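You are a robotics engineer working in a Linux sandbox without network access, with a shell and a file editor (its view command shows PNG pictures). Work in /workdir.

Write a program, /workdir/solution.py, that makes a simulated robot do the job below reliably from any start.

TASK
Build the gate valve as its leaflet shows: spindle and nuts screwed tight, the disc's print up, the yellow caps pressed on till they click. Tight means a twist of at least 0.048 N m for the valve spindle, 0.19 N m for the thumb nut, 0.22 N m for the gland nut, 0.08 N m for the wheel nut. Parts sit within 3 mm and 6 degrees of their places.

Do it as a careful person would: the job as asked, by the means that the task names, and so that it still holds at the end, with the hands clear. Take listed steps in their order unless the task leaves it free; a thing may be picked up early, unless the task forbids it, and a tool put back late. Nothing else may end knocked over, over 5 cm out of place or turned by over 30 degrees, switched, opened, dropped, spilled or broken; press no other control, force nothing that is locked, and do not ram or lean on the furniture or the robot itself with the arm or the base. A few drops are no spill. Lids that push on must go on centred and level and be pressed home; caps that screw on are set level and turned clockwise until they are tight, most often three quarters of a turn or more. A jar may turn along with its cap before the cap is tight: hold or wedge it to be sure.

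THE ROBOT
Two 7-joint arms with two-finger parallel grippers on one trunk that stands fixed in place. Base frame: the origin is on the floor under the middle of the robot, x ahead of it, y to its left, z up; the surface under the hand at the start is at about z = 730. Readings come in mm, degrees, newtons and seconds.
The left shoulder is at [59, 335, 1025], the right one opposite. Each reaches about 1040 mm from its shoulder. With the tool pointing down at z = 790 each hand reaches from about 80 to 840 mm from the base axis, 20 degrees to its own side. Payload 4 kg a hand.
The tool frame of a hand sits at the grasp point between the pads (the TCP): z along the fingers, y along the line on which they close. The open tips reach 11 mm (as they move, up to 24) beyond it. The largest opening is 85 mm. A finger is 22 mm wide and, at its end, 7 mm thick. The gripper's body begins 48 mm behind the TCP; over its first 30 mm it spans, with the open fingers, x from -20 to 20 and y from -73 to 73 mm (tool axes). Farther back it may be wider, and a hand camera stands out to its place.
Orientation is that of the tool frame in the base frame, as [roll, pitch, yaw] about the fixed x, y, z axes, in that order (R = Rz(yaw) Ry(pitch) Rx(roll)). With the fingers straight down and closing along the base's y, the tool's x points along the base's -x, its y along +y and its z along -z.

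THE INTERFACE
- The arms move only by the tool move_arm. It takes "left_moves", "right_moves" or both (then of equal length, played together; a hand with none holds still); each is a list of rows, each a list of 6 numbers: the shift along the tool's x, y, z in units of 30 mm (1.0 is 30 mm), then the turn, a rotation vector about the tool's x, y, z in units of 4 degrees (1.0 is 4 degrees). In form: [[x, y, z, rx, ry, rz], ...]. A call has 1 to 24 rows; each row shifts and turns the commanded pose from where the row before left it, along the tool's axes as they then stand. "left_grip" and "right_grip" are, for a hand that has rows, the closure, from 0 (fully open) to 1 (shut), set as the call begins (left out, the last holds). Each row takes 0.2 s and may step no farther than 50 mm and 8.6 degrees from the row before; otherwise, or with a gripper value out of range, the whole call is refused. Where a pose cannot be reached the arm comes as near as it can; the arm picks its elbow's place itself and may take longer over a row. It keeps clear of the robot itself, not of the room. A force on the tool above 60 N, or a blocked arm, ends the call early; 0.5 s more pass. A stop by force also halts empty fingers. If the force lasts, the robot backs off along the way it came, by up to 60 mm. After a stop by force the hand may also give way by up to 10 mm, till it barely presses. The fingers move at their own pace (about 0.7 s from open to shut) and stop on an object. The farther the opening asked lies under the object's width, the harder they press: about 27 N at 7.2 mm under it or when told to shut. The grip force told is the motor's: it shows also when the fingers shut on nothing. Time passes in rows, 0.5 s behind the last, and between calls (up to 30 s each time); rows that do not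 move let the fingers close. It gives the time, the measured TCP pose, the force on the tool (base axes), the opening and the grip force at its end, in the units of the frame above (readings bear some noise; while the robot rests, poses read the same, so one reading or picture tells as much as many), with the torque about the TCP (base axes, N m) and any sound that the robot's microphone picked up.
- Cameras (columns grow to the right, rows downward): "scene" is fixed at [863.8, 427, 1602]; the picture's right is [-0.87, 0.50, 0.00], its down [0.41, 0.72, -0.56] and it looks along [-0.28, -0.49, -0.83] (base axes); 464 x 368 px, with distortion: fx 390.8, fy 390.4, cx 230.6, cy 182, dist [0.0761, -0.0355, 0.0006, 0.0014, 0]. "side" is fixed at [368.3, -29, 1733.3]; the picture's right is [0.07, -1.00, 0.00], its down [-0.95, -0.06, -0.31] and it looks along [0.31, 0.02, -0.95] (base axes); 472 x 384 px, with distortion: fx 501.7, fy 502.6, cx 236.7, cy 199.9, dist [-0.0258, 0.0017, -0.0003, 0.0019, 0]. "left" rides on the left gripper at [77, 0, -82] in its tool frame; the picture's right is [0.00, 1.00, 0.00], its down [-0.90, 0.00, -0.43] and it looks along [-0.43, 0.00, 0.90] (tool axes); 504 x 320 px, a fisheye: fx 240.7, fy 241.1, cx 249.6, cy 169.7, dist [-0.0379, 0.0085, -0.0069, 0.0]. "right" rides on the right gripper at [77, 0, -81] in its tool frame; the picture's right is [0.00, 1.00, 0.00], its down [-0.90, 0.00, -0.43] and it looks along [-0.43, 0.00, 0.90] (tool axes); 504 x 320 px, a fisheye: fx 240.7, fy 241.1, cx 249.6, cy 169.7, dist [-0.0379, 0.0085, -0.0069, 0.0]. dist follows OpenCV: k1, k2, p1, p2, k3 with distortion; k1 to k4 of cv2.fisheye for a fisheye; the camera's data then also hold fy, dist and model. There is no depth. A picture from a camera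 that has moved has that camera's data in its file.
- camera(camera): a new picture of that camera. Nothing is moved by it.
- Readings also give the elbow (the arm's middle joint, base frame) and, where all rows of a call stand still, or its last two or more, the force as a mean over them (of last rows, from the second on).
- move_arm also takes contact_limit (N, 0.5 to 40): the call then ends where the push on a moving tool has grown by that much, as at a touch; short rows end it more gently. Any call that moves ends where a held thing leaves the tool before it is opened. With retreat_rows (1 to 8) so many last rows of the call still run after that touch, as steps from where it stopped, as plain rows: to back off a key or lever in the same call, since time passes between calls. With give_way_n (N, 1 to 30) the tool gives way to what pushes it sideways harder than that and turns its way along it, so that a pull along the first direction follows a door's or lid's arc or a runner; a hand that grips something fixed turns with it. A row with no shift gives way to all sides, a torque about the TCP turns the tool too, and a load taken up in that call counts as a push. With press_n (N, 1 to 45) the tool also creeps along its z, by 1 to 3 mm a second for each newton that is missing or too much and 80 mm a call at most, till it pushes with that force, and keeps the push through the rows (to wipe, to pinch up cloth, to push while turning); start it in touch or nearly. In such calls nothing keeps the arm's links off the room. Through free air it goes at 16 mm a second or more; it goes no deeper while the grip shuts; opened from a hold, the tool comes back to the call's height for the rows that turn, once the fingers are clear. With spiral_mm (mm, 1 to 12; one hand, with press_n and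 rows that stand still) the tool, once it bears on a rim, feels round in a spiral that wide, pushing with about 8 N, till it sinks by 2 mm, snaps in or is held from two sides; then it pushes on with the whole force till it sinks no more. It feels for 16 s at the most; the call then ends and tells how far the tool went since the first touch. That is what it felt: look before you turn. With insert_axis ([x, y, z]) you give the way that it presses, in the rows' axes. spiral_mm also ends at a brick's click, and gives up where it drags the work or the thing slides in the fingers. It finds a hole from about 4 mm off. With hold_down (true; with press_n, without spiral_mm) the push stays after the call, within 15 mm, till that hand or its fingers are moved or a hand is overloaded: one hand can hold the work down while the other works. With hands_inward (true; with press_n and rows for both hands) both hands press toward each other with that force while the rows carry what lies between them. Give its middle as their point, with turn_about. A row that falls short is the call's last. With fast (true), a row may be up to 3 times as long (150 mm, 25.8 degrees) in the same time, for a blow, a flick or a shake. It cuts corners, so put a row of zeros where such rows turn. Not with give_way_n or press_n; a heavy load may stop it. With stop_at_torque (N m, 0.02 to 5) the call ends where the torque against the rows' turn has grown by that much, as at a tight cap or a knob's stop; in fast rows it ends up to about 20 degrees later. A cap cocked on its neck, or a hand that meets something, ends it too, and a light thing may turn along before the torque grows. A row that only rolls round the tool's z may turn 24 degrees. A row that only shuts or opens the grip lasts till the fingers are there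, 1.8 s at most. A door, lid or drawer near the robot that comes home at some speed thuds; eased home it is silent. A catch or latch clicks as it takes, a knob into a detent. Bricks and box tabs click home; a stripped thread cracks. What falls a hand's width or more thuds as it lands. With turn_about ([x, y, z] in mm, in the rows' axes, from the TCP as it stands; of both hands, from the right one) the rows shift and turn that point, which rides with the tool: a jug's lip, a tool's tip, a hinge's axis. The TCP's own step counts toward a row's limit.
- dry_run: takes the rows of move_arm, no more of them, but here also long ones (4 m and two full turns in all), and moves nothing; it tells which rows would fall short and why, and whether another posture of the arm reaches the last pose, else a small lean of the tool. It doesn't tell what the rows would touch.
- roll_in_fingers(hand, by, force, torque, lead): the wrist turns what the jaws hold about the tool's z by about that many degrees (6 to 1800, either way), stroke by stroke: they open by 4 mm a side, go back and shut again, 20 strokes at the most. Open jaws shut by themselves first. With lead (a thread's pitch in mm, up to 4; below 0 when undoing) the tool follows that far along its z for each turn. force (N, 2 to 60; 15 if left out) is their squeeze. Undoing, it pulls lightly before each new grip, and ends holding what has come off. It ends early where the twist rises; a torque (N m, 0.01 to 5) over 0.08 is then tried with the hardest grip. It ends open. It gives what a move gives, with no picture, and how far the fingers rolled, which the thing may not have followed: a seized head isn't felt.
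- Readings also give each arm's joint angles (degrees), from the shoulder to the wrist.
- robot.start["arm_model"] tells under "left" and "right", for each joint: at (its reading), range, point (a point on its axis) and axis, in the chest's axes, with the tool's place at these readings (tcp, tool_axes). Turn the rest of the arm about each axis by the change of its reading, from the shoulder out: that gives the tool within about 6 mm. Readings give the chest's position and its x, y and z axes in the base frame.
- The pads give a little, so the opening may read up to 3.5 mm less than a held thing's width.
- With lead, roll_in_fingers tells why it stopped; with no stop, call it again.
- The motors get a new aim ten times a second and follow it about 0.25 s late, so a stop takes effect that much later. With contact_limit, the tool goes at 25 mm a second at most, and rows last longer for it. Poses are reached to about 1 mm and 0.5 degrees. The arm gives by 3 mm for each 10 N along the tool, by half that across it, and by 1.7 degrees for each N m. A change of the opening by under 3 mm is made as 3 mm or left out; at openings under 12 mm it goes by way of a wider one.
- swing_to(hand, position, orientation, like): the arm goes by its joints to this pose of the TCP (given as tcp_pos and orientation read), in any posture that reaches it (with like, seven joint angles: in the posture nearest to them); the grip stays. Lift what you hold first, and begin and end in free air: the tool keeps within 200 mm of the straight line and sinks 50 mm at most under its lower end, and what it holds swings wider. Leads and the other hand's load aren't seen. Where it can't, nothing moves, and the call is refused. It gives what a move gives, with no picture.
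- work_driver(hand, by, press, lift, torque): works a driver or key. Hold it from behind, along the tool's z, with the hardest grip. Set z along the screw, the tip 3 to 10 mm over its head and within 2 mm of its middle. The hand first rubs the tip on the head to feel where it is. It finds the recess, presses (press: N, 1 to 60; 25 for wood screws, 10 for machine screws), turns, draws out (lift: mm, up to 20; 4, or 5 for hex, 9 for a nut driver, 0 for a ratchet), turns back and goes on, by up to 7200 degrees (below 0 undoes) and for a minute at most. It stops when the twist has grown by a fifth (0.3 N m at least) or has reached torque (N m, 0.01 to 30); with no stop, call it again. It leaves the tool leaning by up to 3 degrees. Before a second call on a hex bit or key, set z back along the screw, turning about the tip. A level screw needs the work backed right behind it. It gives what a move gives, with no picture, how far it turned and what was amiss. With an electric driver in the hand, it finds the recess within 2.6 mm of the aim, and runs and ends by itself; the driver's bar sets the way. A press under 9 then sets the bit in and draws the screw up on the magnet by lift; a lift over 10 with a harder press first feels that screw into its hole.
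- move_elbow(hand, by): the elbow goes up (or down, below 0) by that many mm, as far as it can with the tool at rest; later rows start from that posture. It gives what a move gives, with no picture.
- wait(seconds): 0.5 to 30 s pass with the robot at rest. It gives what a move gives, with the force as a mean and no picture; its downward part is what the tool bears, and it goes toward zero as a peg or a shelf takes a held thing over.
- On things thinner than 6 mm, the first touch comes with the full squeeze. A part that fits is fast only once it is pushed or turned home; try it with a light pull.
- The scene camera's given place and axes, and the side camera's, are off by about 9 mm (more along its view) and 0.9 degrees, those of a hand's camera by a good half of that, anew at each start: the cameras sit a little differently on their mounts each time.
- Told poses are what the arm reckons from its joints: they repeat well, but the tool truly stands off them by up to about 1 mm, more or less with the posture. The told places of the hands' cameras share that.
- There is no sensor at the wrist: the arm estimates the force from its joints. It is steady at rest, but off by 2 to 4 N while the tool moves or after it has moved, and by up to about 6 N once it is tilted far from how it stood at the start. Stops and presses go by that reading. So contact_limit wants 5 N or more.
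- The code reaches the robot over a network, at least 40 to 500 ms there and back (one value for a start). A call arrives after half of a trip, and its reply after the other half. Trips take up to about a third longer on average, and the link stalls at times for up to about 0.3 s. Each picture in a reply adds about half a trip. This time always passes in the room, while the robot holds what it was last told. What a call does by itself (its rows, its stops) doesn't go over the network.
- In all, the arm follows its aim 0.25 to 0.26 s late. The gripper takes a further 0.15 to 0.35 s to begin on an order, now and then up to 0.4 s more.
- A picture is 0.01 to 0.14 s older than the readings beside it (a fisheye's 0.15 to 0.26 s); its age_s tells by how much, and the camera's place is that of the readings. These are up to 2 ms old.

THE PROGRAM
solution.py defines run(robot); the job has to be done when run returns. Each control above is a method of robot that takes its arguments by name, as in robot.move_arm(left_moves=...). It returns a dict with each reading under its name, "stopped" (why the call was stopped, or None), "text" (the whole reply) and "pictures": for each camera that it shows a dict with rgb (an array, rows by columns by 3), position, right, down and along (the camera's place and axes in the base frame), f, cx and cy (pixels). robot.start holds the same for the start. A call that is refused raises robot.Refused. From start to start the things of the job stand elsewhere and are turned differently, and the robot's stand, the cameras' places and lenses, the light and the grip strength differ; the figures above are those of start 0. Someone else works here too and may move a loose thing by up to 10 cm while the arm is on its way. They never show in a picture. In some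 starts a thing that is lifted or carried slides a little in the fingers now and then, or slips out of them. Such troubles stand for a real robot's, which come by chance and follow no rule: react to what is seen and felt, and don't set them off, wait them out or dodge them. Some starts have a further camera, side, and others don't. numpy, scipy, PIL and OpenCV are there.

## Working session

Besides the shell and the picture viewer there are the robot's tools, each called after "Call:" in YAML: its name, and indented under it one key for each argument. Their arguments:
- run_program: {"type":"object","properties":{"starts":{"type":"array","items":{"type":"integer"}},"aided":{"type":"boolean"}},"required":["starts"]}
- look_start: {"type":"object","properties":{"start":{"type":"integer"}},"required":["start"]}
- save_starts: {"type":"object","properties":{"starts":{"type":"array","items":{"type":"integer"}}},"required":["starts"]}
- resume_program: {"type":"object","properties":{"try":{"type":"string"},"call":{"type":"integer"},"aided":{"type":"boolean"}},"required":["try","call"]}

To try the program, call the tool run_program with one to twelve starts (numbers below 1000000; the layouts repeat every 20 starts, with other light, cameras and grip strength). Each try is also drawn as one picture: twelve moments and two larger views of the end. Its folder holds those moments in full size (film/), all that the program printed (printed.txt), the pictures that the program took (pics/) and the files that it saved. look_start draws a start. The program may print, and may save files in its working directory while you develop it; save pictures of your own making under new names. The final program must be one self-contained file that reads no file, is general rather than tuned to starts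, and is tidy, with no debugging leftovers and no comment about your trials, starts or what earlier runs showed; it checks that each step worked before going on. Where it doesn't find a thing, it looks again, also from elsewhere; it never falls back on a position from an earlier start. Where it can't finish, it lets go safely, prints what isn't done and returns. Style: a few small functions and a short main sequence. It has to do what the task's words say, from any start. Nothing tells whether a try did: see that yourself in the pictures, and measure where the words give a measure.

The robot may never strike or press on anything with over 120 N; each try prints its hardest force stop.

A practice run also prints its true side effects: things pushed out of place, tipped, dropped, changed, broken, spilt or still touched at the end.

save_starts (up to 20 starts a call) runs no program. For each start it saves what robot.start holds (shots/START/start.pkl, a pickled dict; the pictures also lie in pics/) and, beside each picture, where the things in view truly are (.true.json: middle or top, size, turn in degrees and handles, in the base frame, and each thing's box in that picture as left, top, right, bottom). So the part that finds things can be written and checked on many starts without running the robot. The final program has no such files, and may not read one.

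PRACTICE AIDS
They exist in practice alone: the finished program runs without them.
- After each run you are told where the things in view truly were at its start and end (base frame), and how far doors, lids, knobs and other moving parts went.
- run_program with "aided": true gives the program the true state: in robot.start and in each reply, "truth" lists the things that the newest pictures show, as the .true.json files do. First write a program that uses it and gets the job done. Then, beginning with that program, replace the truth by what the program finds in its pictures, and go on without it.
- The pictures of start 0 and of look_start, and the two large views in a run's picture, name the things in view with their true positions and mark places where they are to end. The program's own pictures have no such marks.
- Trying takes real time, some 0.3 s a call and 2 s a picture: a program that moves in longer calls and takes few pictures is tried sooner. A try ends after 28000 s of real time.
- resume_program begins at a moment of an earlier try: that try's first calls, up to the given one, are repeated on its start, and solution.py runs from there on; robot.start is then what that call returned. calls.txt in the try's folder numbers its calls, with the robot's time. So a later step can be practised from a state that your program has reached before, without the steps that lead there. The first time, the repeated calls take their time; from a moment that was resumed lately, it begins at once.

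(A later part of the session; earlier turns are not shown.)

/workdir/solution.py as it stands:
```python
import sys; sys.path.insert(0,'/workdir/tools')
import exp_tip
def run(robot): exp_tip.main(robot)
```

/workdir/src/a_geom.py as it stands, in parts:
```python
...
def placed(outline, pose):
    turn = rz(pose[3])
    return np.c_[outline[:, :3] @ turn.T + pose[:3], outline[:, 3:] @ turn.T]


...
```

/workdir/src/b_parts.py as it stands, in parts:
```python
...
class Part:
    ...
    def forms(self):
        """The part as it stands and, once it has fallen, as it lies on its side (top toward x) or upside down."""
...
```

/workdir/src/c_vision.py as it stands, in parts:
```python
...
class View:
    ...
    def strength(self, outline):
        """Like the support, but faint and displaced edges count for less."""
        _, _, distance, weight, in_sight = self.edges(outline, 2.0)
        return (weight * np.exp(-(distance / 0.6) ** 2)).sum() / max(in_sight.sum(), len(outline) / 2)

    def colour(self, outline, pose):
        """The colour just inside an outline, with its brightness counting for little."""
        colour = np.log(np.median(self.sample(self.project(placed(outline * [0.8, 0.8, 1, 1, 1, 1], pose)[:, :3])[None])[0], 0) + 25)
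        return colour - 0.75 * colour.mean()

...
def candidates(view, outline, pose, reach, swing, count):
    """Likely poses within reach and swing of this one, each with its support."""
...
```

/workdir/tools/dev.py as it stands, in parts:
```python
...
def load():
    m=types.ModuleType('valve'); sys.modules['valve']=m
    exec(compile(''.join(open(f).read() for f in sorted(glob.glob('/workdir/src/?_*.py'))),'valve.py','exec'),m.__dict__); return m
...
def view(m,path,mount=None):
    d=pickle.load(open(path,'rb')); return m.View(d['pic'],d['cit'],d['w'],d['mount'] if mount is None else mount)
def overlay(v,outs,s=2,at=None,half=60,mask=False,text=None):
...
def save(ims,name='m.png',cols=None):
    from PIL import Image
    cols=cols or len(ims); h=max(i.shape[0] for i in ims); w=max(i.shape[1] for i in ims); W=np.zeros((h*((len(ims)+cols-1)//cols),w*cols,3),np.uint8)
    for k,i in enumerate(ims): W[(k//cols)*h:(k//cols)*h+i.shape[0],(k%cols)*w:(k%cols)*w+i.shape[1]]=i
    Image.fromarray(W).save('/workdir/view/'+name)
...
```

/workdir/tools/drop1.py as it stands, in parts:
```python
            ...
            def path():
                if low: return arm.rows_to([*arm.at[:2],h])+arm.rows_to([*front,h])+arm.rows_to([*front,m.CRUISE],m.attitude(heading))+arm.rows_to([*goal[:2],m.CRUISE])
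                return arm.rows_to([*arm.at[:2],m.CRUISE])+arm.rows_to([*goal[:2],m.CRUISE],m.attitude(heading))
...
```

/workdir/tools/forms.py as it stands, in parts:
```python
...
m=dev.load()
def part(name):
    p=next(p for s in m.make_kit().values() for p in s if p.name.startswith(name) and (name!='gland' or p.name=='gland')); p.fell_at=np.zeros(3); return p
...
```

```bash
cd /workdir; cat tools/mock.py; echo -----; cat tools/bundle.py; ls runs/048_start96 | head -80; tail -40 runs/048_start96/log.txt
```

```text
"""kinematic stand-in for the robot, to catch plain mistakes and to count the time"""
import sys; sys.path.insert(0,'/workdir/tools')
import dev,pickle,numpy as np,types
from scipy.spatial.transform import Rotation as Ro
m=dev.load() if len(sys.argv)<2 else __import__('importlib').machinery.SourceFileLoader('s',sys.argv[1]).load_module()
S=pickle.load(open('/workdir/shots/0/start.pkl','rb'))
class Mock:
    class Refused(Exception): pass
    def __init__(s):
        s.start=S; s.t=0; s.n=0; s.p={h:np.array(S[h+'_tcp_pos']) for h in('left','right')}; s.R={h:Ro.from_euler('xyz',S[h+'_orientation'],degrees=True).as_matrix() for h in s.p}; s.w={h:85. for h in s.p}; s.width=10; s.pics=0
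    def rep(s):
        s.n+=1; r={'stopped':None,'text':'heard: snap','pictures':S['pictures']}
        for h in s.p: r[h+'_tcp_pos']=s.p[h].tolist(); r[h+'_orientation']=Ro.from_matrix(s.R[h]).as_euler('xyz',degrees=True).tolist(); r[h+'_gripper_width']=s.w[h]; r[h+'_force']=[0,0,0]
        return r
    def move_arm(s,**k):
        h='left' if 'left_moves' in k else 'right'; rows=k[h+'_moves']; assert 1<=len(rows)<=24
        import json; json.dumps(k)
        for r in rows:
            d=np.array(r[:3])*30; a=np.array(r[3:])*4; assert np.linalg.norm(d)<=50*(3 if k.get('fast') else 1) and np.linalg.norm(a)<=8.6*(3 if k.get('fast') else 1),(d,a)
            s.p[h]=s.p[h]+s.R[h]@d; s.R[h]=s.R[h]@Ro.from_rotvec(a,degrees=True).as_matrix(); s.t+=max(.2,np.linalg.norm(d)/25 if 'contact_limit' in k else 0)
        s.t+=.8
        if h+'_grip' in k:
            s.w[h]=85*(1-k[h+'_grip'])
            if s.w[h]==0: s.w[h]=10 if sys._getframe(3).f_code.co_name=='right_spindle' else s.width
        return s.rep()
    def swing_to(s,hand,position,orientation,like): s.p[hand]=np.array(position); s.R[hand]=Ro.from_euler('xyz',orientation,degrees=True).as_matrix(); s.t+=1.2; return s.rep()
    def camera(s,camera): s.pics+=1; s.t+=.4; return s.rep()
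r=Mock()
def look(arm):
    r.camera(arm.side); v=m.View(S['pictures'][arm.side],arm.camera_in_tool,arm.opening,arm.mount); v.tcp,v.tool_axes=arm.tcp,arm.axes; return v
m.Arm.look=look
m.search=lambda v,o,p,*a,**k:(np.array(p,float),1.0); m.fit=lambda v,o,p,*a:(np.array(p,float),1.0); m.candidates=lambda v,o,p,*a:[(np.array(p,float),1.0)]; m.bright_spot=lambda v,p,*a:(np.array(p[:3],float),100)
m.fit_tipped=lambda v,part,p:(np.array(p,float),0.,1.)
m.View.strength=lambda s,o:1.0
def cal(arm,views,tray,valve): arm.tray,arm.valve=tray,valve; return True
m.calibrate=cal
do=m.do
def d(arms,step):
    r.width=next(p for p in arms[step.side].parts if p.name==step.name).width; t=r.t; do(arms,step); print(step.name,round(r.t-t),end='; ')
m.do=d; m.run(r); print('\n',r.t,r.n,r.pics)
-----
"""writes solution.py: 'final' = the plain sources; 'logged' = the sources with the harness, in one file"""
import sys,glob,re
src='\n\n'.join(open(f).read().strip('\n')+'\n' for f in sorted(glob.glob('/workdir/src/?_*.py')))
if sys.argv[1]=='final': out=src
else:
    dev=open('/workdir/tools/dev.py').read().split('def view(')[0]
    dev=re.sub(r"compile\(''.join.*?'valve.py'","compile(SOURCE,'valve.py'",dev)
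    har=open('/workdir/tools/harness.py').read().split('\n',3)[3].replace('dev.','')
    har=re.sub(r"open\('src.py','w'\).write\(.*\)\n","open('src.py','w').write(SOURCE)\n",har)
    out="SOURCE=r'''"+src+"'''\n"+dev+'import traceback\n'+har+'def run(robot): main(robot)\n'
open('/workdir/solution.py','w').write(out)
calls.txt
ck00.pkl
ck01.pkl
ck02.pkl
ck03.pkl
ck04.pkl
ck05.pkl
ck06.pkl
ck07.pkl
ck08.pkl
ck09.pkl
ck10.pkl
ck11.pkl
ck12.pkl
ck13.pkl
ck14.pkl
ck15.pkl
ck16.pkl
ck17.pkl
ck18.pkl
film
film.png
log.txt
pics
printed.txt
solution.py
src.py
trace.txt
v0010.pkl
v0013.pkl
v0016.pkl
v0019.pkl
v0022.pkl
v0029.pkl
v0032.pkl
v0035.pkl
v0038.pkl
v0041.pkl
v0045.pkl
v0050.pkl
v0057.pkl
v0061.pkl
v0068.pkl
v0072.pkl
v0077.pkl
v0143.pkl
v0148.pkl
v0155.pkl
v0159.pkl
v0164.pkl
v0167.pkl
v0180.pkl
v0185.pkl
v0192.pkl
v0196.pkl
v0203.pkl
v0216.pkl
v0218.pkl
v0222.pkl
v0227.pkl
v0234.pkl
v0238.pkl
v0243.pkl
v0248.pkl
v0255.pkl
v0262.pkl
v0267.pkl
v0274.pkl
v0278.pkl
v0285.pkl
v0289.pkl
v0294.pkl
v0301.pkl
v0305.pkl
v0312.pkl
v0316.pkl
v0321.pkl
v0328.pkl
v0332.pkl
v0344.pkl
1134 t2688.1 move_arm right 11 {'fast': True, 'right_grip': 1.0} p 731.7 -19.2 941.3 o -179.7 -37.9 -15.3 F -1.3 -0.2 1.4 T 0.37 -0.05 0.12 w 20.0 g 37.8 q 56 53 44 65 -9 44 -45
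1135 t2692.5 move_arm right 8 {'fast': True, 'right_grip': 0.66} p 739.0 -29.3 941.0 o 179.9 -38.1 90.0 F 4.1 0.0 -2.6 T 0.03 0.39 0.47 w 28.9 g 0.1 q -1 69 -51 32 11 76 72
1136 t2696.4 move_arm right 11 {'fast': True, 'right_grip': 1.0} p 731.6 -19.2 941.0 o -179.8 -38.1 -15.2 F -1.7 0.9 0.9 T 0.33 0.01 0.21 w 19.5 g 37.7 q 56 53 43 65 -8 43 -45
1137 t2700.9 move_arm right 8 {'fast': True, 'right_grip': 0.66} p 739.4 -29.1 939.6 o -179.9 -37.7 89.8 F 3.6 0.1 -2.6 T 0.32 0.40 0.42 w 29.6 g 0.1 q -1 69 -52 31 12 76 71
1138 t2704.8 move_arm right 11 {'fast': True, 'right_grip': 1.0} p 732.0 -19.1 940.4 o -179.5 -37.9 -15.2 F -1.4 0.0 0.1 T 0.22 -0.19 0.21 w 20.0 g 37.4 q 55 53 43 65 -8 43 -45
1139 t2710.0 move_arm right 8 {'fast': True, 'right_grip': 0.66} p 739.2 -29.3 940.6 o -180.0 -38.0 90.2 F 2.7 1.2 -2.7 T 0.08 0.24 0.38 w 28.9 g 0.2 q -1 69 -52 31 12 77 72
1140 t2713.9 move_arm right 11 {'fast': True, 'right_grip': 1.0} p 731.6 -19.5 940.7 o -179.7 -38.1 -14.6 F -2.1 -0.9 1.7 T 0.22 -0.11 0.50 w 20.0 g 37.9 q 55 53 43 66 -8 42 -44
1141 t2719.1 move_arm right 8 {'fast': True, 'right_grip': 0.66} p 740.1 -29.6 940.2 o 179.9 -38.1 90.0 F 3.1 -0.5 -1.9 T 0.14 0.38 0.37 w 28.9 g 0.1 q -2 69 -52 32 12 76 71
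1142 t2721.4 move_arm right 7 {} p 734.9 -26.9 961.0 o -180.0 -37.8 37.6 F 1.5 -0.1 -1.7 T 0.11 -0.03 0.16 w 28.9 g 0.0 q 7 43 -24 75 11 28 10
1143 t2722.5 move_arm right 1 {} p 734.9 -24.9 960.7 o -179.9 -37.9 37.5 F 0.9 -0.3 -1.5 T 0.11 -0.05 0.09 w 28.9 g 0.1 q 7 43 -24 75 11 28 10
1144 t2724.0 move_arm right 1 {'right_grip': 0.85} p 734.1 -24.4 960.7 o -179.9 -37.9 37.5 F 1.3 0.0 -1.6 T 0.07 0.02 0.06 w 12.7 g 0.2 q 7 43 -24 75 11 28 10
1145 t2728.1 move_arm right 16 {'contact_limit': 9} p 735.0 -23.8 948.6 o -180.0 -38.1 37.6 F 1.2 0.4 3.4 T -0.05 0.02 0.11 w 12.7 g 0.0 q 7 44 -24 76 11 26 10
1146 t2729.2 move_arm right 1 {} p 734.9 -23.2 959.1 o -179.8 -37.8 37.5 F 1.9 0.7 -1.9 T 0.11 -0.03 0.13 w 12.7 g 0.1 q 7 44 -24 74 11 28 10
1147 t2730.9 move_arm right 1 {'right_grip': 0.66} p 734.8 -22.9 959.8 o -179.8 -37.9 37.5 F 1.8 0.2 -1.4 T 0.09 0.05 0.13 w 28.9 g 0.0 q 7 44 -24 74 11 28 10
1148 t2733.4 move_arm right 7 {} p 739.8 -27.8 959.0 o -179.8 -38.2 90.0 F 4.0 -0.3 -2.4 T 0.30 0.46 0.43 w 28.9 g 0.2 q -0 69 -52 28 11 79 71
1149 t2734.8 move_arm right 3 {} p 739.7 -28.2 938.3 o -179.8 -38.1 89.8 F 5.2 0.5 -1.3 T 0.05 0.57 0.47 w 28.9 g 0.1 q -1 70 -52 31 11 76 72
1150 t2735.9 move_arm right 1 {} p 739.7 -28.0 938.8 o -179.9 -38.1 89.9 F 5.2 0.7 -1.4 T 0.06 0.57 0.47 w 28.9 g 0.1 q -1 70 -52 31 11 76 72
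1151 t2742.2 move_arm right 24 {'fast': False, 'right_grip': 1.0} p 735.0 -25.5 939.4 o 179.8 -38.0 44.3 F 4.4 -0.2 -0.6 T 0.20 -0.01 0.47 w 20.0 g 38.0 q 2 47 -30 74 11 28 19
1152 t2747.9 move_arm right 24 {'fast': False, 'right_grip': 1.0} p 734.2 -19.3 939.4 o 179.8 -38.3 -14.1 F 2.4 -0.6 -0.5 T -0.04 -0.33 0.43 w 20.0 g 37.6 q 49 50 29 65 9 43 -55
1153 t2752.8 move_arm right 10 {'fast': True, 'right_grip': 0.66} p 740.2 -28.5 939.4 o 179.6 -38.0 90.8 F 3.6 0.1 -2.6 T 0.26 0.48 0.53 w 28.9 g 0.1 q -2 70 -57 31 17 77 71
1154 t2758.5 move_arm right 24 {'fast': False, 'right_grip': 1.0} p 734.6 -26.6 939.1 o -179.7 -37.9 43.7 F 1.8 -0.6 -0.9 T 0.20 -0.07 0.46 w 20.0 g 37.5 q 1 48 -33 74 16 28 15
1155 t2764.3 move_arm right 24 {'fast': False, 'right_grip': 1.0} p 732.0 -19.3 939.3 o -179.7 -37.7 -14.7 F -0.9 1.7 0.9 T 0.11 -0.06 0.46 w 20.0 g 37.9 q 46 49 22 65 16 44 -59
1156 t2769.2 move_arm right 10 {'fast': True, 'right_grip': 0.66} p 740.0 -29.8 939.2 o -179.7 -38.2 89.8 F 3.4 -0.3 -3.2 T 0.24 0.33 0.42 w 28.9 g 0.1 q -2 71 -58 31 18 77 70
1157 t2774.9 move_arm right 24 {'fast': False, 'right_grip': 1.0} p 734.7 -26.4 938.2 o 179.7 -38.1 44.7 F 2.2 2.0 -1.6 T 0.27 -0.01 0.38 w 20.0 g 37.8 q 0 48 -34 74 18 28 15
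1158 t2780.6 move_arm right 24 {'fast': False, 'right_grip': 1.0} p 732.5 -19.7 939.0 o -179.9 -38.1 -13.9 F -1.0 1.2 0.4 T 0.05 -0.13 0.49 w 20.0 g 38.1 q 46 49 21 65 18 43 -60
1159 t2785.4 move_arm right 10 {'fast': True, 'right_grip': 0.66} p 739.7 -29.7 939.0 o -180.0 -38.0 90.4 F 4.5 -0.6 -2.9 T 0.28 0.43 0.55 w 28.9 g 0.2 q -2 72 -66 30 26 78 68
1160 t2791.2 move_arm right 24 {'fast': False, 'right_grip': 1.0} p 734.7 -26.9 939.5 o -179.9 -38.0 44.4 F 2.8 -0.5 -1.6 T 0.13 -0.03 0.56 w 20.0 g 37.8 q -3 50 -42 74 29 30 7
1161 t2796.9 move_arm right 24 {'fast': False, 'right_grip': 1.0} p 732.4 -19.7 939.6 o 179.9 -38.0 -14.1 F 0.0 1.1 1.1 T 0.21 -0.09 0.53 w 20.0 g 37.6 q 40 48 9 64 30 46 -67
1162 t2802.0 move_arm right 10 {'fast': True, 'right_grip': 0.66} p 739.9 -29.6 939.4 o 179.8 -38.0 90.8 F 3.8 0.5 -1.9 T 0.07 0.37 0.45 w 28.9 g 0.1 q -2 73 -66 30 26 78 68
1163 t2807.7 move_arm right 24 {'fast': False, 'right_grip': 1.0} p 735.0 -26.5 938.9 o 180.0 -37.6 44.2 F 3.0 -0.4 -1.2 T 0.16 0.12 0.56 w 20.0 g 37.5 q -3 50 -42 74 30 31 6
1164 t2813.4 move_arm right 24 {'fast': False, 'right_grip': 1.0} p 732.7 -19.8 939.4 o 180.0 -37.8 -14.1 F -1.4 2.2 0.2 T 0.01 -0.16 0.42 w 20.0 g 37.8 q 39 48 7 64 32 46 -68
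1165 t2818.4 move_arm right 10 {'fast': True, 'right_grip': 0.66} p 740.7 -30.2 938.9 o 179.9 -37.9 90.2 F 4.0 0.0 -1.1 T 0.00 0.34 0.46 w 28.9 g 0.1 q -3 73 -68 30 28 78 67
1166 t2824.1 move_arm right 24 {'fast': False, 'right_grip': 1.0} p 734.7 -26.4 939.2 o -179.9 -37.8 42.8 F 2.0 1.0 -1.9 T 0.19 -0.07 0.31 w 20.0 g 37.8 q -3 50 -43 74 32 30 2
1167 t2829.6 move_arm right 23 {'fast': False, 'right_grip': 1.0} p 732.5 -19.7 939.3 o 180.0 -38.0 -14.3 F -1.5 -0.2 1.5 T 0.10 -0.02 0.37 w 20.0 g 38.4 q 38 48 5 64 34 47 -70
1168 t2834.6 move_arm right 10 {'fast': True, 'right_grip': 0.66} p 740.2 -30.1 939.9 o 180.0 -37.7 90.0 F 3.3 0.0 -1.5 T 0.20 0.26 0.37 w 28.9 g 0.0 q -2 73 -69 30 29 78 67
1169 t2836.1 move_arm right 1 {'right_grip': 0.52} p 740.3 -30.3 939.6 o -179.9 -37.6 89.9 F 3.2 0.0 -1.6 T 0.20 0.27 0.35 w 40.8 g 0.0 q -3 73 -69 30 29 78 66
1170 t2837.6 move_arm right 2 {} p 739.7 -30.4 1003.5 o -180.0 -37.6 90.0 F 4.4 -0.3 -2.7 T 0.13 0.46 0.52 w 40.8 g 0.1 q 2 70 -68 19 28 88 67
1171 t2841.1 move_arm right 11 {} p 514.1 -340.8 1002.6 o -179.7 -38.1 -0.1 F -0.7 -0.1 -0.5 T 0.12 -0.16 0.02 w 40.8 g 0.1 q -48 6 -48 125 14 13 -11
1172 t2844.2 swing_to right 0 {} p 513.6 -340.6 1003.0 o 180.0 -38.1 -0.1 F -1.8 0.0 -0.4 T -0.02 -0.27 0.14 w 40.8 g 0.0 q -8 3 -5 126 -6 13 7
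1173 t2845.5 move_arm right 2 {} p 513.9 -340.4 1003.3 o 180.0 -38.0 -0.1 F -1.8 0.1 -0.4 T -0.07 -0.29 0.06 w 40.8 g 0.1 q -8 3 -5 126 -5 13 7
```

```bash
cd /workdir; for r in 048_start96 048_start97 043_start81; do echo == $r; grep -n -E "PRINT|calibrate|place " runs/$r/trace.txt | head -24; done; grep -n "camera" runs/048_start96/log.txt | awk '{print $1}' | cut -d: -f2 | tr '\n' ' '; python3 -c "
import pickle
d=pickle.load(open('/tmp/drops.pkl','rb')); print(type(d),len(d)); print(d[:3] if isinstance(d,list) else list(d.items())[:3])"
```

```text
== 048_start96
3:#22 t51 calibrate True mount[ 2.13 -1.12 -5.23 -0.17  0.62  0.38] tray[ 680.05 -261.92  748.     -0.77] valve[741.04 -21.04 730.    -0.04]
6:#41 t87 calibrate True mount[ 6.46  3.91  0.43  0.07 -0.33 -0.62] tray[692.36 271.56 748.   -17.61] valve[740.18 -20.61 730.     0.01]
8:#45 t94 search see_place v45 d[-0.47  0.36  0.    0.  ] s0.89
9:#45 t94 place wedge [786.68 299.32 747.5  -17.61]
18:#72 t144 search see_place v72 d[-2.31  0.48  0.    0.  ] s0.91
19:#72 t144 place spindle [771.87 241.07 748.   -17.61]
27:#143 t380 search see_place v143 d[-0.52  0.1   0.    0.  ] s0.86
28:#143 t380 place gasket [620.88 294.25 757.   -17.61]
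38:#180 t455 search see_place v180 d[-0.07  0.36  0.    0.  ] s0.93
40:#180 t455 place thrust washer [755.83 190.56 756.   -17.61]
50:#216 t524 search see_place v216 d[-0.17  0.06  0.    0.  ] s0.81
52:#222 t533 place bonnet [589.11  49.   730.   -12.88]
67:#262 t608 search see_place v262 d[-0.55 -0.55  0.    0.  ] s0.85
69:#262 t608 place washer 1 [ 710.77 -208.33  756.     -0.77]
78:#289 t653 search see_place v289 d[-0.48 -0.62  0.    0.  ] s0.86
80:#289 t653 place washer 2 [ 765.77 -209.07  756.     -0.77]
89:#316 t700 search see_place v316 d[-0.95 -0.19  0.    0.  ] s0.85
91:#316 t700 place thumb nut 1 [ 710.05 -262.33  748.     -0.77]
98:#344 t754 search see_place v344 d[-0.54  0.33  0.    0.  ] s0.85
102:#433 t1074 search see_place v433 d[-1.25 -0.57  0.    0.  ] s0.69
104:#433 t1074 place thumb nut 2 [ 765.04 -263.07  748.     -0.77]
114:#542 t1428 search see_place v542 d[-0.13  0.44  0.    0.  ] s0.90
116:#542 t1428 place cap 1 [ 709.32 -316.32  748.     -0.77]
118:#551 t1446 place cap 1 [ 758.93 -281.78  748.      0.  ]
== 048_start97
3:#22 t46 calibrate True mount[ 3.88  5.69 -1.55 -0.06  0.75  0.11] tray[ 673.15 -266.59  748.      0.55] valve[739.65 -20.02 730.     0.01]
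6:#41 t78 calibrate True mount[-0.55  2.42 -5.98 -0.33  0.47 -0.29] tray[655.54 252.94 748.   -18.6 ] valve[740.38 -20.43 730.     0.04]
8:#45 t85 search see_place v45 d[-0.98  0.36  0.    0.  ] s0.88
9:#45 t85 place wedge [750.33 279.08 747.5  -18.6 ]
18:#72 t131 search see_place v72 d[-2.4  -0.55  0.    0.  ] s1.00
19:#72 t131 place spindle [734.51 221.1  748.   -18.6 ]
27:#143 t358 search see_place v143 d[-0.85  1.2   0.    0.  ] s0.87
28:#143 t358 place gasket [584.46 276.86 757.   -18.6 ]
38:#180 t423 search see_place v180 d[-0.27  0.58  0.    0.  ] s0.97
40:#180 t423 place thrust washer [717.61 170.86 756.   -18.6 ]
43:#191 t442 PRINT the thrust washer slipped out of the fingers; trying again
44:#206 t470 search see_place v206 d[-0.61  0.48  0.    0.  ] s0.99
46:#206 t470 place thrust washer [716.89 170.6  756.   -18.6 ]
48:#215 t485 place thrust washer [691.13 185.05 748.     0.  ]
50:#224 t499 PRINT the fingers missed the thrust washer; trying again
51:#239 t528 search see_place v239 d[-0.6   0.43  0.    0.  ] s1.00
53:#239 t528 place thrust washer [690.48 185.   748.     0.  ]
55:#248 t544 place thrust washer [693.76 175.2  748.     0.  ]
64:#284 t608 search see_place v284 d[-0.92  0.59  0.    0.  ] s0.91
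66:#290 t615 place bonnet [635.46  12.14 730.     4.32]
68:#311 t655 PRINT the bonnet was not found standing within reach; trying again
69:#326 t686 search see_place v326 d[-0.93  0.62  0.    0.  ] s0.90
71:#332 t693 place bonnet [624.97  88.04 730.     2.91]
86:#372 t762 search see_place v372 d[-0.63 -0.04  0.    0.  ] s0.79
== 043_start81
3:#22 t44 calibrate True mount[-3.33 -0.78 10.58 -0.2   0.55 -0.49] tray[ 672.53 -249.21  748.     -0.56] valve[740.81 -20.94 730.    -0.1 ]
6:#41 t75 calibrate True mount[ 0.45  0.64 -2.18 -0.01  0.16 -0.27] tray[664.03 222.16 748.     5.84] valve[739.39 -20.24 730.     0.02]
8:#45 t81 search see_place v45 d[-1.11  0.66  0.    0.  ] s0.86
9:#45 t81 place wedge [739.51 285.16 747.5    5.84]
18:#72 t123 search see_place v72 d[-2.67  0.3   0.    0.  ] s0.91
19:#72 t123 place spindle [749.09 225.83 748.     5.84]
27:#143 t335 search see_place v143 d[-0.05  0.73  0.    0.  ] s0.78
28:#143 t335 place gasket [589.41 214.53 757.     5.84]
38:#180 t397 search see_place v180 d[-0.54  0.11  0.    0.  ] s0.94
40:#180 t397 place thrust washer [754.48 173.11 756.     5.84]
49:#216 t456 search see_place v216 d[-0.9  -0.34  0.    0.  ] s0.93
51:#222 t462 place bonnet [590.72  30.56 730.   -12.68]
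66:#262 t523 search see_place v262 d[-0.34 -0.73  0.    0.  ] s0.79
68:#262 t523 place washer 1 [ 703.06 -195.51  756.     -0.56]
77:#289 t563 search see_place v289 d[-0.02 -0.6   0.    0.  ] s0.77
79:#289 t563 place washer 2 [ 758.06 -196.04  756.     -0.56]
88:#316 t602 search see_place v316 d[-1.02 -0.2   0.    0.  ] s0.85
90:#316 t602 place thumb nut 1 [ 702.53 -249.5   748.     -0.56]
97:#344 t649 search see_place v344 d[-1.    0.53  0.    0.  ] s0.79
101:#433 t955 search see_place v433 d[-0.6  0.   0.   0. ] s0.65
103:#433 t955 place thumb nut 2 [ 757.53 -250.04  748.     -0.56]
105:#442 t971 PRINT the fingers missed the thumb nut 2; trying again
106:#448 t981 search see_place v448 d[-1.2  0.8  0.   0. ] s0.65
108:#448 t981 place thumb nut 2 [ 758.07 -250.2   748.     -0.56]
10 13 16 19 22 29 32 35 38 41 45 50 57 61 68 72 77 143 148 155 159 164 167 180 185 192 196 203 216 218 222 227 234 238 243 248 255 262 267 274 278 285 289 294 301 305 312 316 321 328 332 344 433 438 445 449 542 547 551 556 563 570 575 579 584 589 594 599 608 613 617 622 627 631 635 639 643 647 651 656 661 666 675 680 684 689 693 697 701 705 709 713 718 728 733 742 747 759 764 771 775 791 798 803 810 814 828 833 840 844 859 864 871 875 892 897 908 913 920 924 931 935 940 947 951 1014 1018 1022 1027 1034 1038 1045 1049 1054 1061 1065 1072 1076 1081 1088 1092 <class 'list'> 107
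[{'run': 'runs/039_start0', 'name': 'washer 1', 'at': array([ 693., -257.,  815.]), 'p': array([ 683., -199.,  731.]), 'yaw': -127.0, 'tilt': 0, 'foot': 730.0, 'sn': 63, 'v1': 67, 'v2': 70}, {'run': 'runs/039_start0', 'name': 'washer 2', 'at': array([ 735., -237.,  986.]), 'p': array([ 715., -103.,  739.]), 'yaw': -132.0, 'tilt': 0, 'foot': 738.0, 'sn': 87, 'v1': 91, 'v2': 94}, {'run': 'runs/039_start0', 'name': 'thumb nut 1', 'at': array([666., -68., 987.]), 'p': array([633., 108., 737.]), 'yaw': 169.0, 'tilt': 0, 'foot': 730.0, 'sn': 111, 'v1': 115, 'v2': 118}]
```

```bash
cd /workdir; sed -n 116,175p runs/048_start96/trace.txt | cut -c1-120; grep -n -A45 "==== 14" runs/048_start97/trace.txt | cut -c1-120; python3 -c "
import pickle
d=pickle.load(open('/tmp/drops.pkl','rb'))
for x in d:
    if x['tilt']>20: print(x['run'],x['name'],x['p'],x['tilt'],x['yaw'],x['v1'],x['v2'])
import collections; print(collections.Counter(x['name'].rstrip(' 123') for x in d))"
```

```text
#542 t1428 place cap 1 [ 709.32 -316.32  748.     -0.77]
#547 t1440 search approach v547 d[ 1.58 -7.63  0.    0.  ] s0.06
#551 t1446 place cap 1 [ 758.93 -281.78  748.      0.  ]
#556 t1457 search approach v556 d[-0.16  0.58  0.    0.  ] s1.00
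#561 t1465 fetch cap 1 w14.8 h70 point[-10.98  -0.    27.85] later-18
#563 t1468 fit v563 d[1.1  0.17 0.   0.  ] s1.00
#564 t1470 PRINT the cap 1 slipped out of the fingers; trying again
#570 t1480 search see_place v570 d[-0.58 -0.14  0.    0.  ] s0.83
#570 t1480 bright_spot v570 d[-0.2  0. ] c79
#570 t1480 place cap 1 [ 758.77 -281.2   748.      0.  ]
#575 t1491 search approach v575 d[-8.21  6.15  0.    0.  ] s0.06
#579 t1498 place cap 1 [638.07 -98.45 730.     0.  ]
#584 t1507 search approach v584 d[-7.73  8.26  0.    0.  ] s0.59
#584 t1507 place cap 1 [ 646.15 -107.81  730.      0.  ]
#589 t1515 search approach v589 d[ 1.48 -3.76  0.    0.  ] s0.66
#589 t1515 place cap 1 [628.74 -90.4  730.     0.  ]
#594 t1525 search approach v594 d[0.55 3.31 0.   0.  ] s0.61
#594 t1525 place cap 1 [649.54 -96.24 730.     0.  ]
#599 t1534 search approach v599 d[2.98 2.95 0.   0.  ] s0.71
#602 t1539 PRINT the fingers did not get down to the cap 1; trying again
#608 t1549 search see_place v608 d[-0.3   0.22  0.    0.  ] s0.92
#608 t1549 bright_spot v608 d[-0.4 -0.2] c67
#608 t1549 place cap 1 [652.52 -93.29 730.     0.  ]
#613 t1559 search approach v613 d[-0.2  -3.71  0.    0.  ] s0.63
#617 t1565 place cap 1 [ 646.9  -107.37  730.      0.  ]
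#622 t1573 search approach v622 d[ 0.96 -3.9   0.    0.  ] s0.68
#622 t1573 place cap 1 [650.32 -96.12 730.     0.  ]
#627 t1581 search approach v627 d[2.64 2.51 0.   0.  ] s0.68
#651 t1618 place cap 1 [640.22 -86.78 730.     0.  ]
#656 t1627 search approach v656 d[4.43 1.35 0.   0.  ] s0.63
#656 t1627 place cap 1 [466.6  -81.65 730.     0.  ]
#661 t1636 search approach v661 d[-2.21  8.02  0.    0.  ] s0.06
#661 t1636 place cap 1 [760.55 192.16 730.     0.  ]
#666 t1648 search approach v666 d[-5.1  -2.71  0.    0.  ] s0.74
#669 t1654 PRINT the fingers did not get down to the cap 1; trying again
#675 t1664 search see_place v675 d[-0.62 -0.46  0.    0.  ] s0.81
#675 t1664 bright_spot v675 d[-0.2  0.4] c82
#675 t1664 place cap 1 [755.45 189.44 730.     0.  ]
#680 t1673 search approach v680 d[ 0.22 -0.01  0.    0.  ] s0.68
#684 t1681 place cap 1 [638.22 -97.98 730.     0.  ]
#689 t1691 search approach v689 d[-7.59  7.23  0.    0.  ] s0.70
#713 t1733 place cap 1 [760.2  192.22 730.     0.  ]
#718 t1744 search approach v718 d[-4.39 -3.13  0.    0.  ] s0.82
#722 t1753 PRINT the fingers did not get down to the cap 1; trying again
#728 t1762 search see_place v728 d[-0.22  0.05  0.    0.  ] s0.83
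#728 t1762 bright_spot v728 d[-0.2  0. ] c80
#728 t1762 place cap 1 [755.81 189.1  730.     0.  ]
#733 t1773 search approach v733 d[-0.17  0.4   0.    0.  ] s0.76
#736 t1778 PRINT the fingers did not get down to the cap 1; trying again
#742 t1789 search see_place v742 d[-0.29  0.17  0.    0.  ] s0.88
#742 t1789 bright_spot v742 d[-0.4 -0.4] c60
#742 t1789 place cap 1 [755.64 189.5  730.     0.  ]
#747 t1799 search approach v747 d[ 0.19 -0.13  0.    0.  ] s0.79
#751 t1806 PRINT the fingers did not get down to the cap 1
#753 t1810 PRINT FAILED cap 1 the cap 1 could not be put on
#755 t1813 ==== 10 cap 2
#759 t1819 search see_place v759 d[-0.12  0.26  0.    0.  ] s0.94
#759 t1819 bright_spot v759 d[-0.2 -0.2] c75
#759 t1819 place cap 2 [ 764.31 -317.06  748.     -0.77]
#764 t1830 search approach v764 d[-0.57 -0.    0.    0.  ] s1.00
196:#812 t1792 ==== 14 gland
197-#819 t1804 search see_place v819 d[-0.75 -0.56  0.    0.  ] s1.00
198-#819 t1804 bright_spot v819 d[0.8 0.2] c71
199-#819 t1804 place gland [ 647.63 -212.83  748.      0.55]
200-#824 t1813 search approach v824 d[-0.04 -0.49  0.    0.  ] s1.00
201-#829 t1820 fetch gland w22.1 h45 point[-13.44  -0.    29.33] later20
202-#830 t1822 PRINT the gland slipped out of the fingers; trying again
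203-#836 t1832 search see_place v836 d[-0.48 -0.52  0.    0.  ] s1.00
204-#836 t1832 bright_spot v836 d[1.  0.2] c67
205-#836 t1832 place gland [ 647.59 -213.31  748.      0.55]
206-#841 t1842 search approach v841 d[-6.01 -7.91  0.    0.  ] s0.02
207-#869 t1880 place gland [ 550.18 -116.89  730.      0.  ]
208-#874 t1891 search approach v874 d[ 6.04 -0.55  0.    0.  ] s0.57
209-#874 t1891 place gland [ 764.79 -141.81  738.      0.  ]
210-#874 t1891 place gland [557.86 -89.02 730.     0.  ]
211-#879 t1899 search approach v879 d[-6.01 -0.24  0.    0.  ] s0.49
212-#879 t1899 PRINT the gland was not found standing within reach; trying again
213-#885 t1909 search see_place v885 d[-0.41 -0.44  0.    0.  ] s1.00
214-#885 t1909 bright_spot v885 d[0.8 0.2] c66
215-#885 t1909 place gland [ 647.59 -213.31  748.      0.55]
216-#890 t1917 search approach v890 d[ 3.07 -6.9   0.    0.  ] s0.00
217-#918 t1957 place gland [ 549.62 -117.05  730.      0.  ]
218-#923 t1967 search approach v923 d[ 6.76 -0.45  0.    0.  ] s0.51
219-#923 t1967 place gland [ 538.4  -106.74  730.      0.  ]
220-#928 t1975 search approach v928 d[-0.75  0.04  0.    0.  ] s0.45
221-#928 t1975 PRINT the gland was not found standing within reach; trying again
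222-#934 t1986 search see_place v934 d[-0.41 -0.42  0.    0.  ] s1.00
223-#934 t1986 bright_spot v934 d[0.8 0.2] c70
224-#934 t1986 place gland [ 647.59 -213.31  748.      0.55]
225-#939 t1994 search approach v939 d[-5.3  -7.07  0.    0.  ] s0.02
226-#967 t2034 place gland [557.66 -89.3  730.     0.  ]
227-#972 t2043 search approach v972 d[-4.23 -0.18  0.    0.  ] s0.45
228-#972 t2043 place gland [541.79 -93.11 730.     0.  ]
229-#977 t2051 search approach v977 d[5.72 4.6  0.   0.  ] s0.53
230-#977 t2051 PRINT the gland was not found standing within reach; trying again
231-#983 t2061 search see_place v983 d[-0.28 -0.67  0.    0.  ] s1.00
232-#983 t2061 bright_spot v983 d[0.8 0.4] c72
233-#983 t2061 place gland [ 647.59 -213.31  748.      0.55]
234-#988 t2071 search approach v988 d[-9.65 -9.24  0.    0.  ] s0.00
235-#1016 t2110 place gland [557.88 -89.01 730.     0.  ]
236-#1021 t2119 search approach v1021 d[ 1.57 -2.6   0.    0.  ] s0.49
237-#1021 t2119 PRINT the gland was not found standing within reach; trying again
238-#1027 t2130 search see_place v1027 d[-0.63 -0.89  0.    0.  ] s1.00
239-#1027 t2130 bright_spot v1027 d[1.  0.2] c67
240-#1027 t2130 place gland [ 647.59 -213.31  748.      0.55]
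241-#1032 t2138 search approach v1032 d[-5.92 -7.3   0.    0.  ] s0.02
runs/039_start0 gland [ 676. -108.  736.] 180 141.0 208 211
runs/039_start0 disc [649. -99. 731.] 180 33.0 277 280
runs/039_start0 packing ring 3 [673.  54. 733.] 180 -65.0 325 328
runs/039_start0 packing ring 1 [654.   3. 738.] 140 -53.0 373 376
runs/039_start0 spindle [670.  53. 737.] 93 -179.0 455 458
runs/039_start0 wedge [185.  36.  55.] 87 168.0 484 0
runs/039_start1 thumb nut 2 [ 716. -176.  755.] 180 -58.0 139 142
runs/039_start1 cap 2 [119.  17.   7.] 180 98.0 184 0
runs/039_start1 handwheel [667. -59. 756.] 90 86.0 253 256
runs/039_start1 packing ring 2 [718.  43. 741.] 180 44.0 346 349
runs/039_start1 packing ring 1 [699. 154. 751.] 180 -166.0 370 373
runs/039_start1 spindle [641. 105. 737.] 93 121.0 455 458
runs/039_start1 wedge [669. 243. 768.] 90 -91.0 484 487
runs/039_start10 washer 1 [ 678. -236.  749.] 180 173.0 66 69
runs/039_start10 washer 2 [684. -57. 735.] 148 -103.0 90 93
runs/039_start10 thumb nut 1 [641. -41. 737.] 180 -52.0 114 117
runs/039_start10 thumb nut 2 [ 830. -203.  741.] 48 -124.0 138 0
runs/039_start10 cap 2 [681. -76. 738.] 139 -40.0 180 183
runs/039_start10 disc [573. -22. 737.] 26 -9.0 277 280
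runs/039_start10 packing ring 3 [573. -84. 733.] 180 -43.0 325 328
runs/039_start10 packing ring 1 [699.   2. 741.] 180 32.0 373 376
runs/039_start10 bonnet [582.  71. 751.] 106 -93.0 406 409
runs/039_start10 wedge [642. 139. 750.] 69 -62.0 489 492
runs/039_start14 washer 1 [706.  45. 739.] 180 137.0 67 70
runs/039_start14 thumb nut 1 [672. -83. 737.] 180 113.0 115 118
runs/039_start14 gland [676. 108. 736.] 180 -97.0 204 207
runs/039_start14 packing ring 1 [669.  68. 737.] 27 -117.0 372 375
runs/039_start14 spindle [654. 115. 755.] 88 -152.0 460 463
runs/039_start14 wedge [653. -71. 739.] 86 -90.0 489 492
runs/039_start3 washer 1 [ 753. -241.  749.] 180 -65.0 67 70
runs/039_start3 thumb nut 1 [ 653. -140.  743.] 90 167.0 115 118
runs/039_start3 thumb nut 2 [649. -26. 737.] 180 134.0 139 142
runs/039_start3 gland [ 695. -175.  740.] 76 161.0 205 208
runs/039_start3 packing ring 1 [705. 177. 757.] 90 -90.0 373 376
runs/039_start3 spindle [701. 212. 755.] 93 -83.0 460 463
runs/039_start3 wedge [638. 129. 752.] 83 -110.0 489 492
runs/039_start5 washer 1 [656. -81. 731.] 180 141.0 67 70
runs/039_start5 thumb nut 1 [ 690. -231.  758.] 28 -124.0 115 118
runs/039_start5 thumb nut 2 [ 605. -118.  746.] 180 -51.0 139 142
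runs/039_start5 cap 2 [681. -70. 738.] 90 -11.0 184 187
runs/039_start5 handwheel [637. -29. 734.] 180 -38.0 243 246
runs/039_start5 gasket [659. 174. 742.] 22 164.0 422 425
runs/039_start5 spindle [714. 276. 755.] 93 -19.0 451 454
runs/039_start5 wedge [621.  25. 749.] 71 174.0 480 483
runs/039_start7 washer 2 [654. -82. 731.] 180 44.0 92 95
runs/039_start7 thumb nut 2 [ 668. -178.  737.] 180 128.0 140 143
runs/039_start7 disc [ 645. -168.  736.] 22 -113.0 291 294
runs/039_start7 spindle [690. 134. 748.] 106 139.0 594 597
runs/039_start7 wedge [718. 258. 772.] 115 95.0 631 634
runs/039_start8 gland [627.  24. 740.] 76 -83.0 207 210
runs/039_start8 handwheel [637. -54. 734.] 180 179.0 256 259
runs/039_start8 disc [618.  29. 742.] 118 -179.0 280 283
runs/039_start8 bonnet [586.  22. 751.] 106 -116.0 399 402
runs/039_start8 wedge [763. 289. 769.] 111 102.0 482 485
Counter({'packing ring': 18, 'washer': 16, 'thumb nut': 16, 'disc': 8, 'spindle': 8, 'wedge': 8, 'cap': 7, 'gland': 7, 'handwheel': 7, 'bonnet': 6, 'gasket': 6})
```

```bash
cd /workdir; cat > tools/wide2.py <<'E'
import sys,glob,pickle,re,time; sys.path.insert(0,'tools')
import dev,numpy as np
from forms import m,part
def cases():
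    yield 'runs/048_start96',579,'cap 1',(613,-46,730)
    yield 'runs/048_start97',845,'gland',(639,-159,730)
    yield 'runs/048_start97',849,'gland',(639,-159,730)
    for d in sorted(glob.glob('runs/049_*')):
        for name,k,n,n2,t in pickle.load(open(d+'/rec.pkl','rb')):
            if n2 and t and t[0]['tilt']>30: yield d,n2,name,(*t[0]['centre'][:2],730)
    for x in pickle.load(open('/tmp/drops.pkl','rb')):
        k=x['name'].rstrip(' 123')
        if x['v1'] and (k in m.FLANKS and 60<x['tilt']<120 or k in m.UNDERSIDES and x['tilt']>170): yield x['run'],x['v1'],x['name'],(*x['p'][:2],748 if x['p'][2]>750 else 730)
if __name__=='__main__':
  ims=[]
  for run,n,name,true in cases():
    v=dev.view(m,f'{run}/v{n:04d}.pkl'); p=part(name); t=time.time()
    ray=v.axes[2]-0.15*v.axes[1]; c=v.position+ray*(730-v.position[2])/ray[2]
    found=[(v.strength(m.placed(f.outline,q)),k,q,f,s) for k,f in enumerate(p.forms()) for z in (true[2],) for q,s in m.candidates(v,f.outline,(c[0],c[1],z,0),140,f.swing,15)]
    found.sort(key=lambda r:-r[0]); hit=[i for i,r in enumerate(found) if np.hypot(*(r[2][:2]-true[:2]))<8]
    print(run[5:],n,name,f'{time.time()-t:.1f}s','off',np.array(true[:2])-c[:2],'|',*[f'#{i} f{found[i][1]} t{found[i][0]:.2f} c{v.colour(found[i][3].outline,found[i][2])}' for i in hit[:2]],'| best false',*[f'f{r[1]} t{r[0]:.2f}' for i,r in enumerate(found) if i not in hit][:3])
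    ims.append(dev.overlay(v,[m.placed(found[i][3].outline,found[i][2]) for i in hit[:1]],4,np.array(true)+[0,0,8],25,text=name))
  dev.save(ims,cols=7)
E
python3 tools/wide2.py
```

```text
048_start96 579 cap 1 0.3s off [-36.17  32.08] | #0 f1 t0.88 c[1.61 1.46 0.69] #24 f0 t0.42 c[1.64 1.52 0.72] | best false f1 t0.71 f1 t0.61 f1 t0.60
048_start97 845 gland 0.4s off [ -0.27 -50.54] | #0 f1 t0.59 c[1.5  1.28 0.9 ] #7 f2 t0.40 c[1.53 1.3  0.83] | best false f1 t0.50 f1 t0.48 f1 t0.47
048_start97 849 gland 0.4s off [-1.41 62.45] | #9 f1 t0.36 c[1.49 1.35 1.05] #12 f0 t0.34 c[1.41 1.28 1.12] | best false f1 t0.55 f1 t0.52 f0 t0.49
049_start1 83 thumb nut 1 0.4s off [  0.93 -52.91] | #2 f1 t0.50 c[1.26 1.24 1.22] #21 f0 t0.31 c[1.28 1.27 1.28] | best false f1 t0.58 f1 t0.55 f1 t0.46
049_start1 101 thumb nut 1 0.4s off [ 56.51 -51.7 ] | #0 f2 t0.77 c[1.34 1.32 1.31] #2 f0 t0.56 c[1.29 1.26 1.26] | best false f1 t0.58 f1 t0.54 f1 t0.44
049_start1 119 thumb nut 1 0.4s off [23.53 18.22] | #16 f2 t0.44 c[1.3  1.28 1.27] #30 f1 t0.37 c[1.3  1.29 1.28] | best false f1 t0.55 f1 t0.53 f1 t0.52
049_start3 74 gland 0.4s off [  0.11 -62.58] | #0 f1 t0.68 c[1.51 1.33 0.84] #16 f0 t0.31 c[1.58 1.37 0.8 ] | best false f1 t0.65 f1 t0.47 f1 t0.46
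049_start3 93 gland 0.4s off [ 35.62 -48.42] | #0 f1 t0.63 c[1.52 1.34 0.82] #2 f1 t0.44 c[1.46 1.31 0.96] | best false f1 t0.50 f1 t0.44 f1 t0.39
049_start3 114 gland 0.4s off [23.52 20.57] | #0 f1 t0.71 c[1.56 1.36 0.84] #33 f2 t0.34 c[1.56 1.39 0.86] | best false f1 t0.58 f1 t0.56 f1 t0.54
039_start0 208 gland 0.4s off [28.  -3.6] | #0 f2 t0.66 c[1.45 1.41 1.13] #3 f0 t0.46 c[1.45 1.4  1.13] | best false f1 t0.51 f1 t0.47 f1 t0.45
039_start1 139 thumb nut 2 0.4s off [-23.2   24.37] | #0 f0 t0.58 c[1.34 1.29 1.25] #1 f2 t0.53 c[1.39 1.37 1.36] | best false f1 t0.53 f1 t0.51 f2 t0.49
039_start10 114 thumb nut 1 0.4s off [-6.38 52.82] | #0 f0 t0.67 c[1.27 1.27 1.25] #2 f2 t0.59 c[1.34 1.34 1.33] | best false f0 t0.62 f2 t0.53 f1 t0.52
039_start14 115 thumb nut 1 0.4s off [ -6.54 133.59] | #6 f0 t0.53 c[1.36 1.32 1.27] #7 f0 t0.52 c[1.35 1.3  1.23] | best false f0 t0.71 f0 t0.64 f1 t0.60
039_start14 204 gland 0.4s off [ 23.49 203.7 ] | | best false f0 t0.60 f1 t0.53 f1 t0.51
039_start3 115 thumb nut 1 0.4s off [ -3.52 -35.75] | #12 f0 t0.40 c[1.4  1.35 1.28] #19 f2 t0.35 c[1.39 1.35 1.28] | best false f1 t0.53 f1 t0.49 f1 t0.49
039_start3 139 thumb nut 2 0.4s off [-3.93 77.59] | #0 f0 t0.66 c[1.36 1.32 1.25] #1 f2 t0.60 c[1.39 1.37 1.33] | best false f1 t0.48 f1 t0.48 f1 t0.47
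039_start3 205 gland 0.4s off [ 8.29 -0.89] | #7 f0 t0.40 c[1.44 1.37 1.07] #14 f1 t0.37 c[1.46 1.34 1.01] | best false f1 t0.55 f1 t0.49 f2 t0.49
039_start3 373 packing ring 1 0.2s off [15.94  7.29] | #4 f1 t0.65 c[1.33 1.15 0.97] #10 f1 t0.46 c[1.55 1.32 0.96] | best false f1 t0.78 f1 t0.74 f1 t0.71
039_start5 139 thumb nut 2 0.4s off [-51.88 -10.32] | #0 f0 t0.67 c[1.39 1.33 1.26] #1 f2 t0.51 c[1.4  1.36 1.3 ] | best false f1 t0.49 f0 t0.48 f1 t0.45
039_start5 184 cap 2 0.3s off [ -2.99 168.56] | | best false f1 t0.73 f0 t0.68 f1 t0.64
039_start7 140 thumb nut 2 0.4s off [-10.84   8.71] | #2 f0 t0.59 c[1.38 1.34 1.29] #7 f2 t0.50 c[1.41 1.38 1.35] | best false f0 t0.76 f0 t0.65 f2 t0.58
039_start8 207 gland 0.4s off [-34.88 123.33] | #19 f0 t0.33 c[1.44 1.31 1.05] #23 f2 t0.31 c[1.45 1.3  1.04] | best false f1 t0.60 f1 t0.54 f1 t0.53
```

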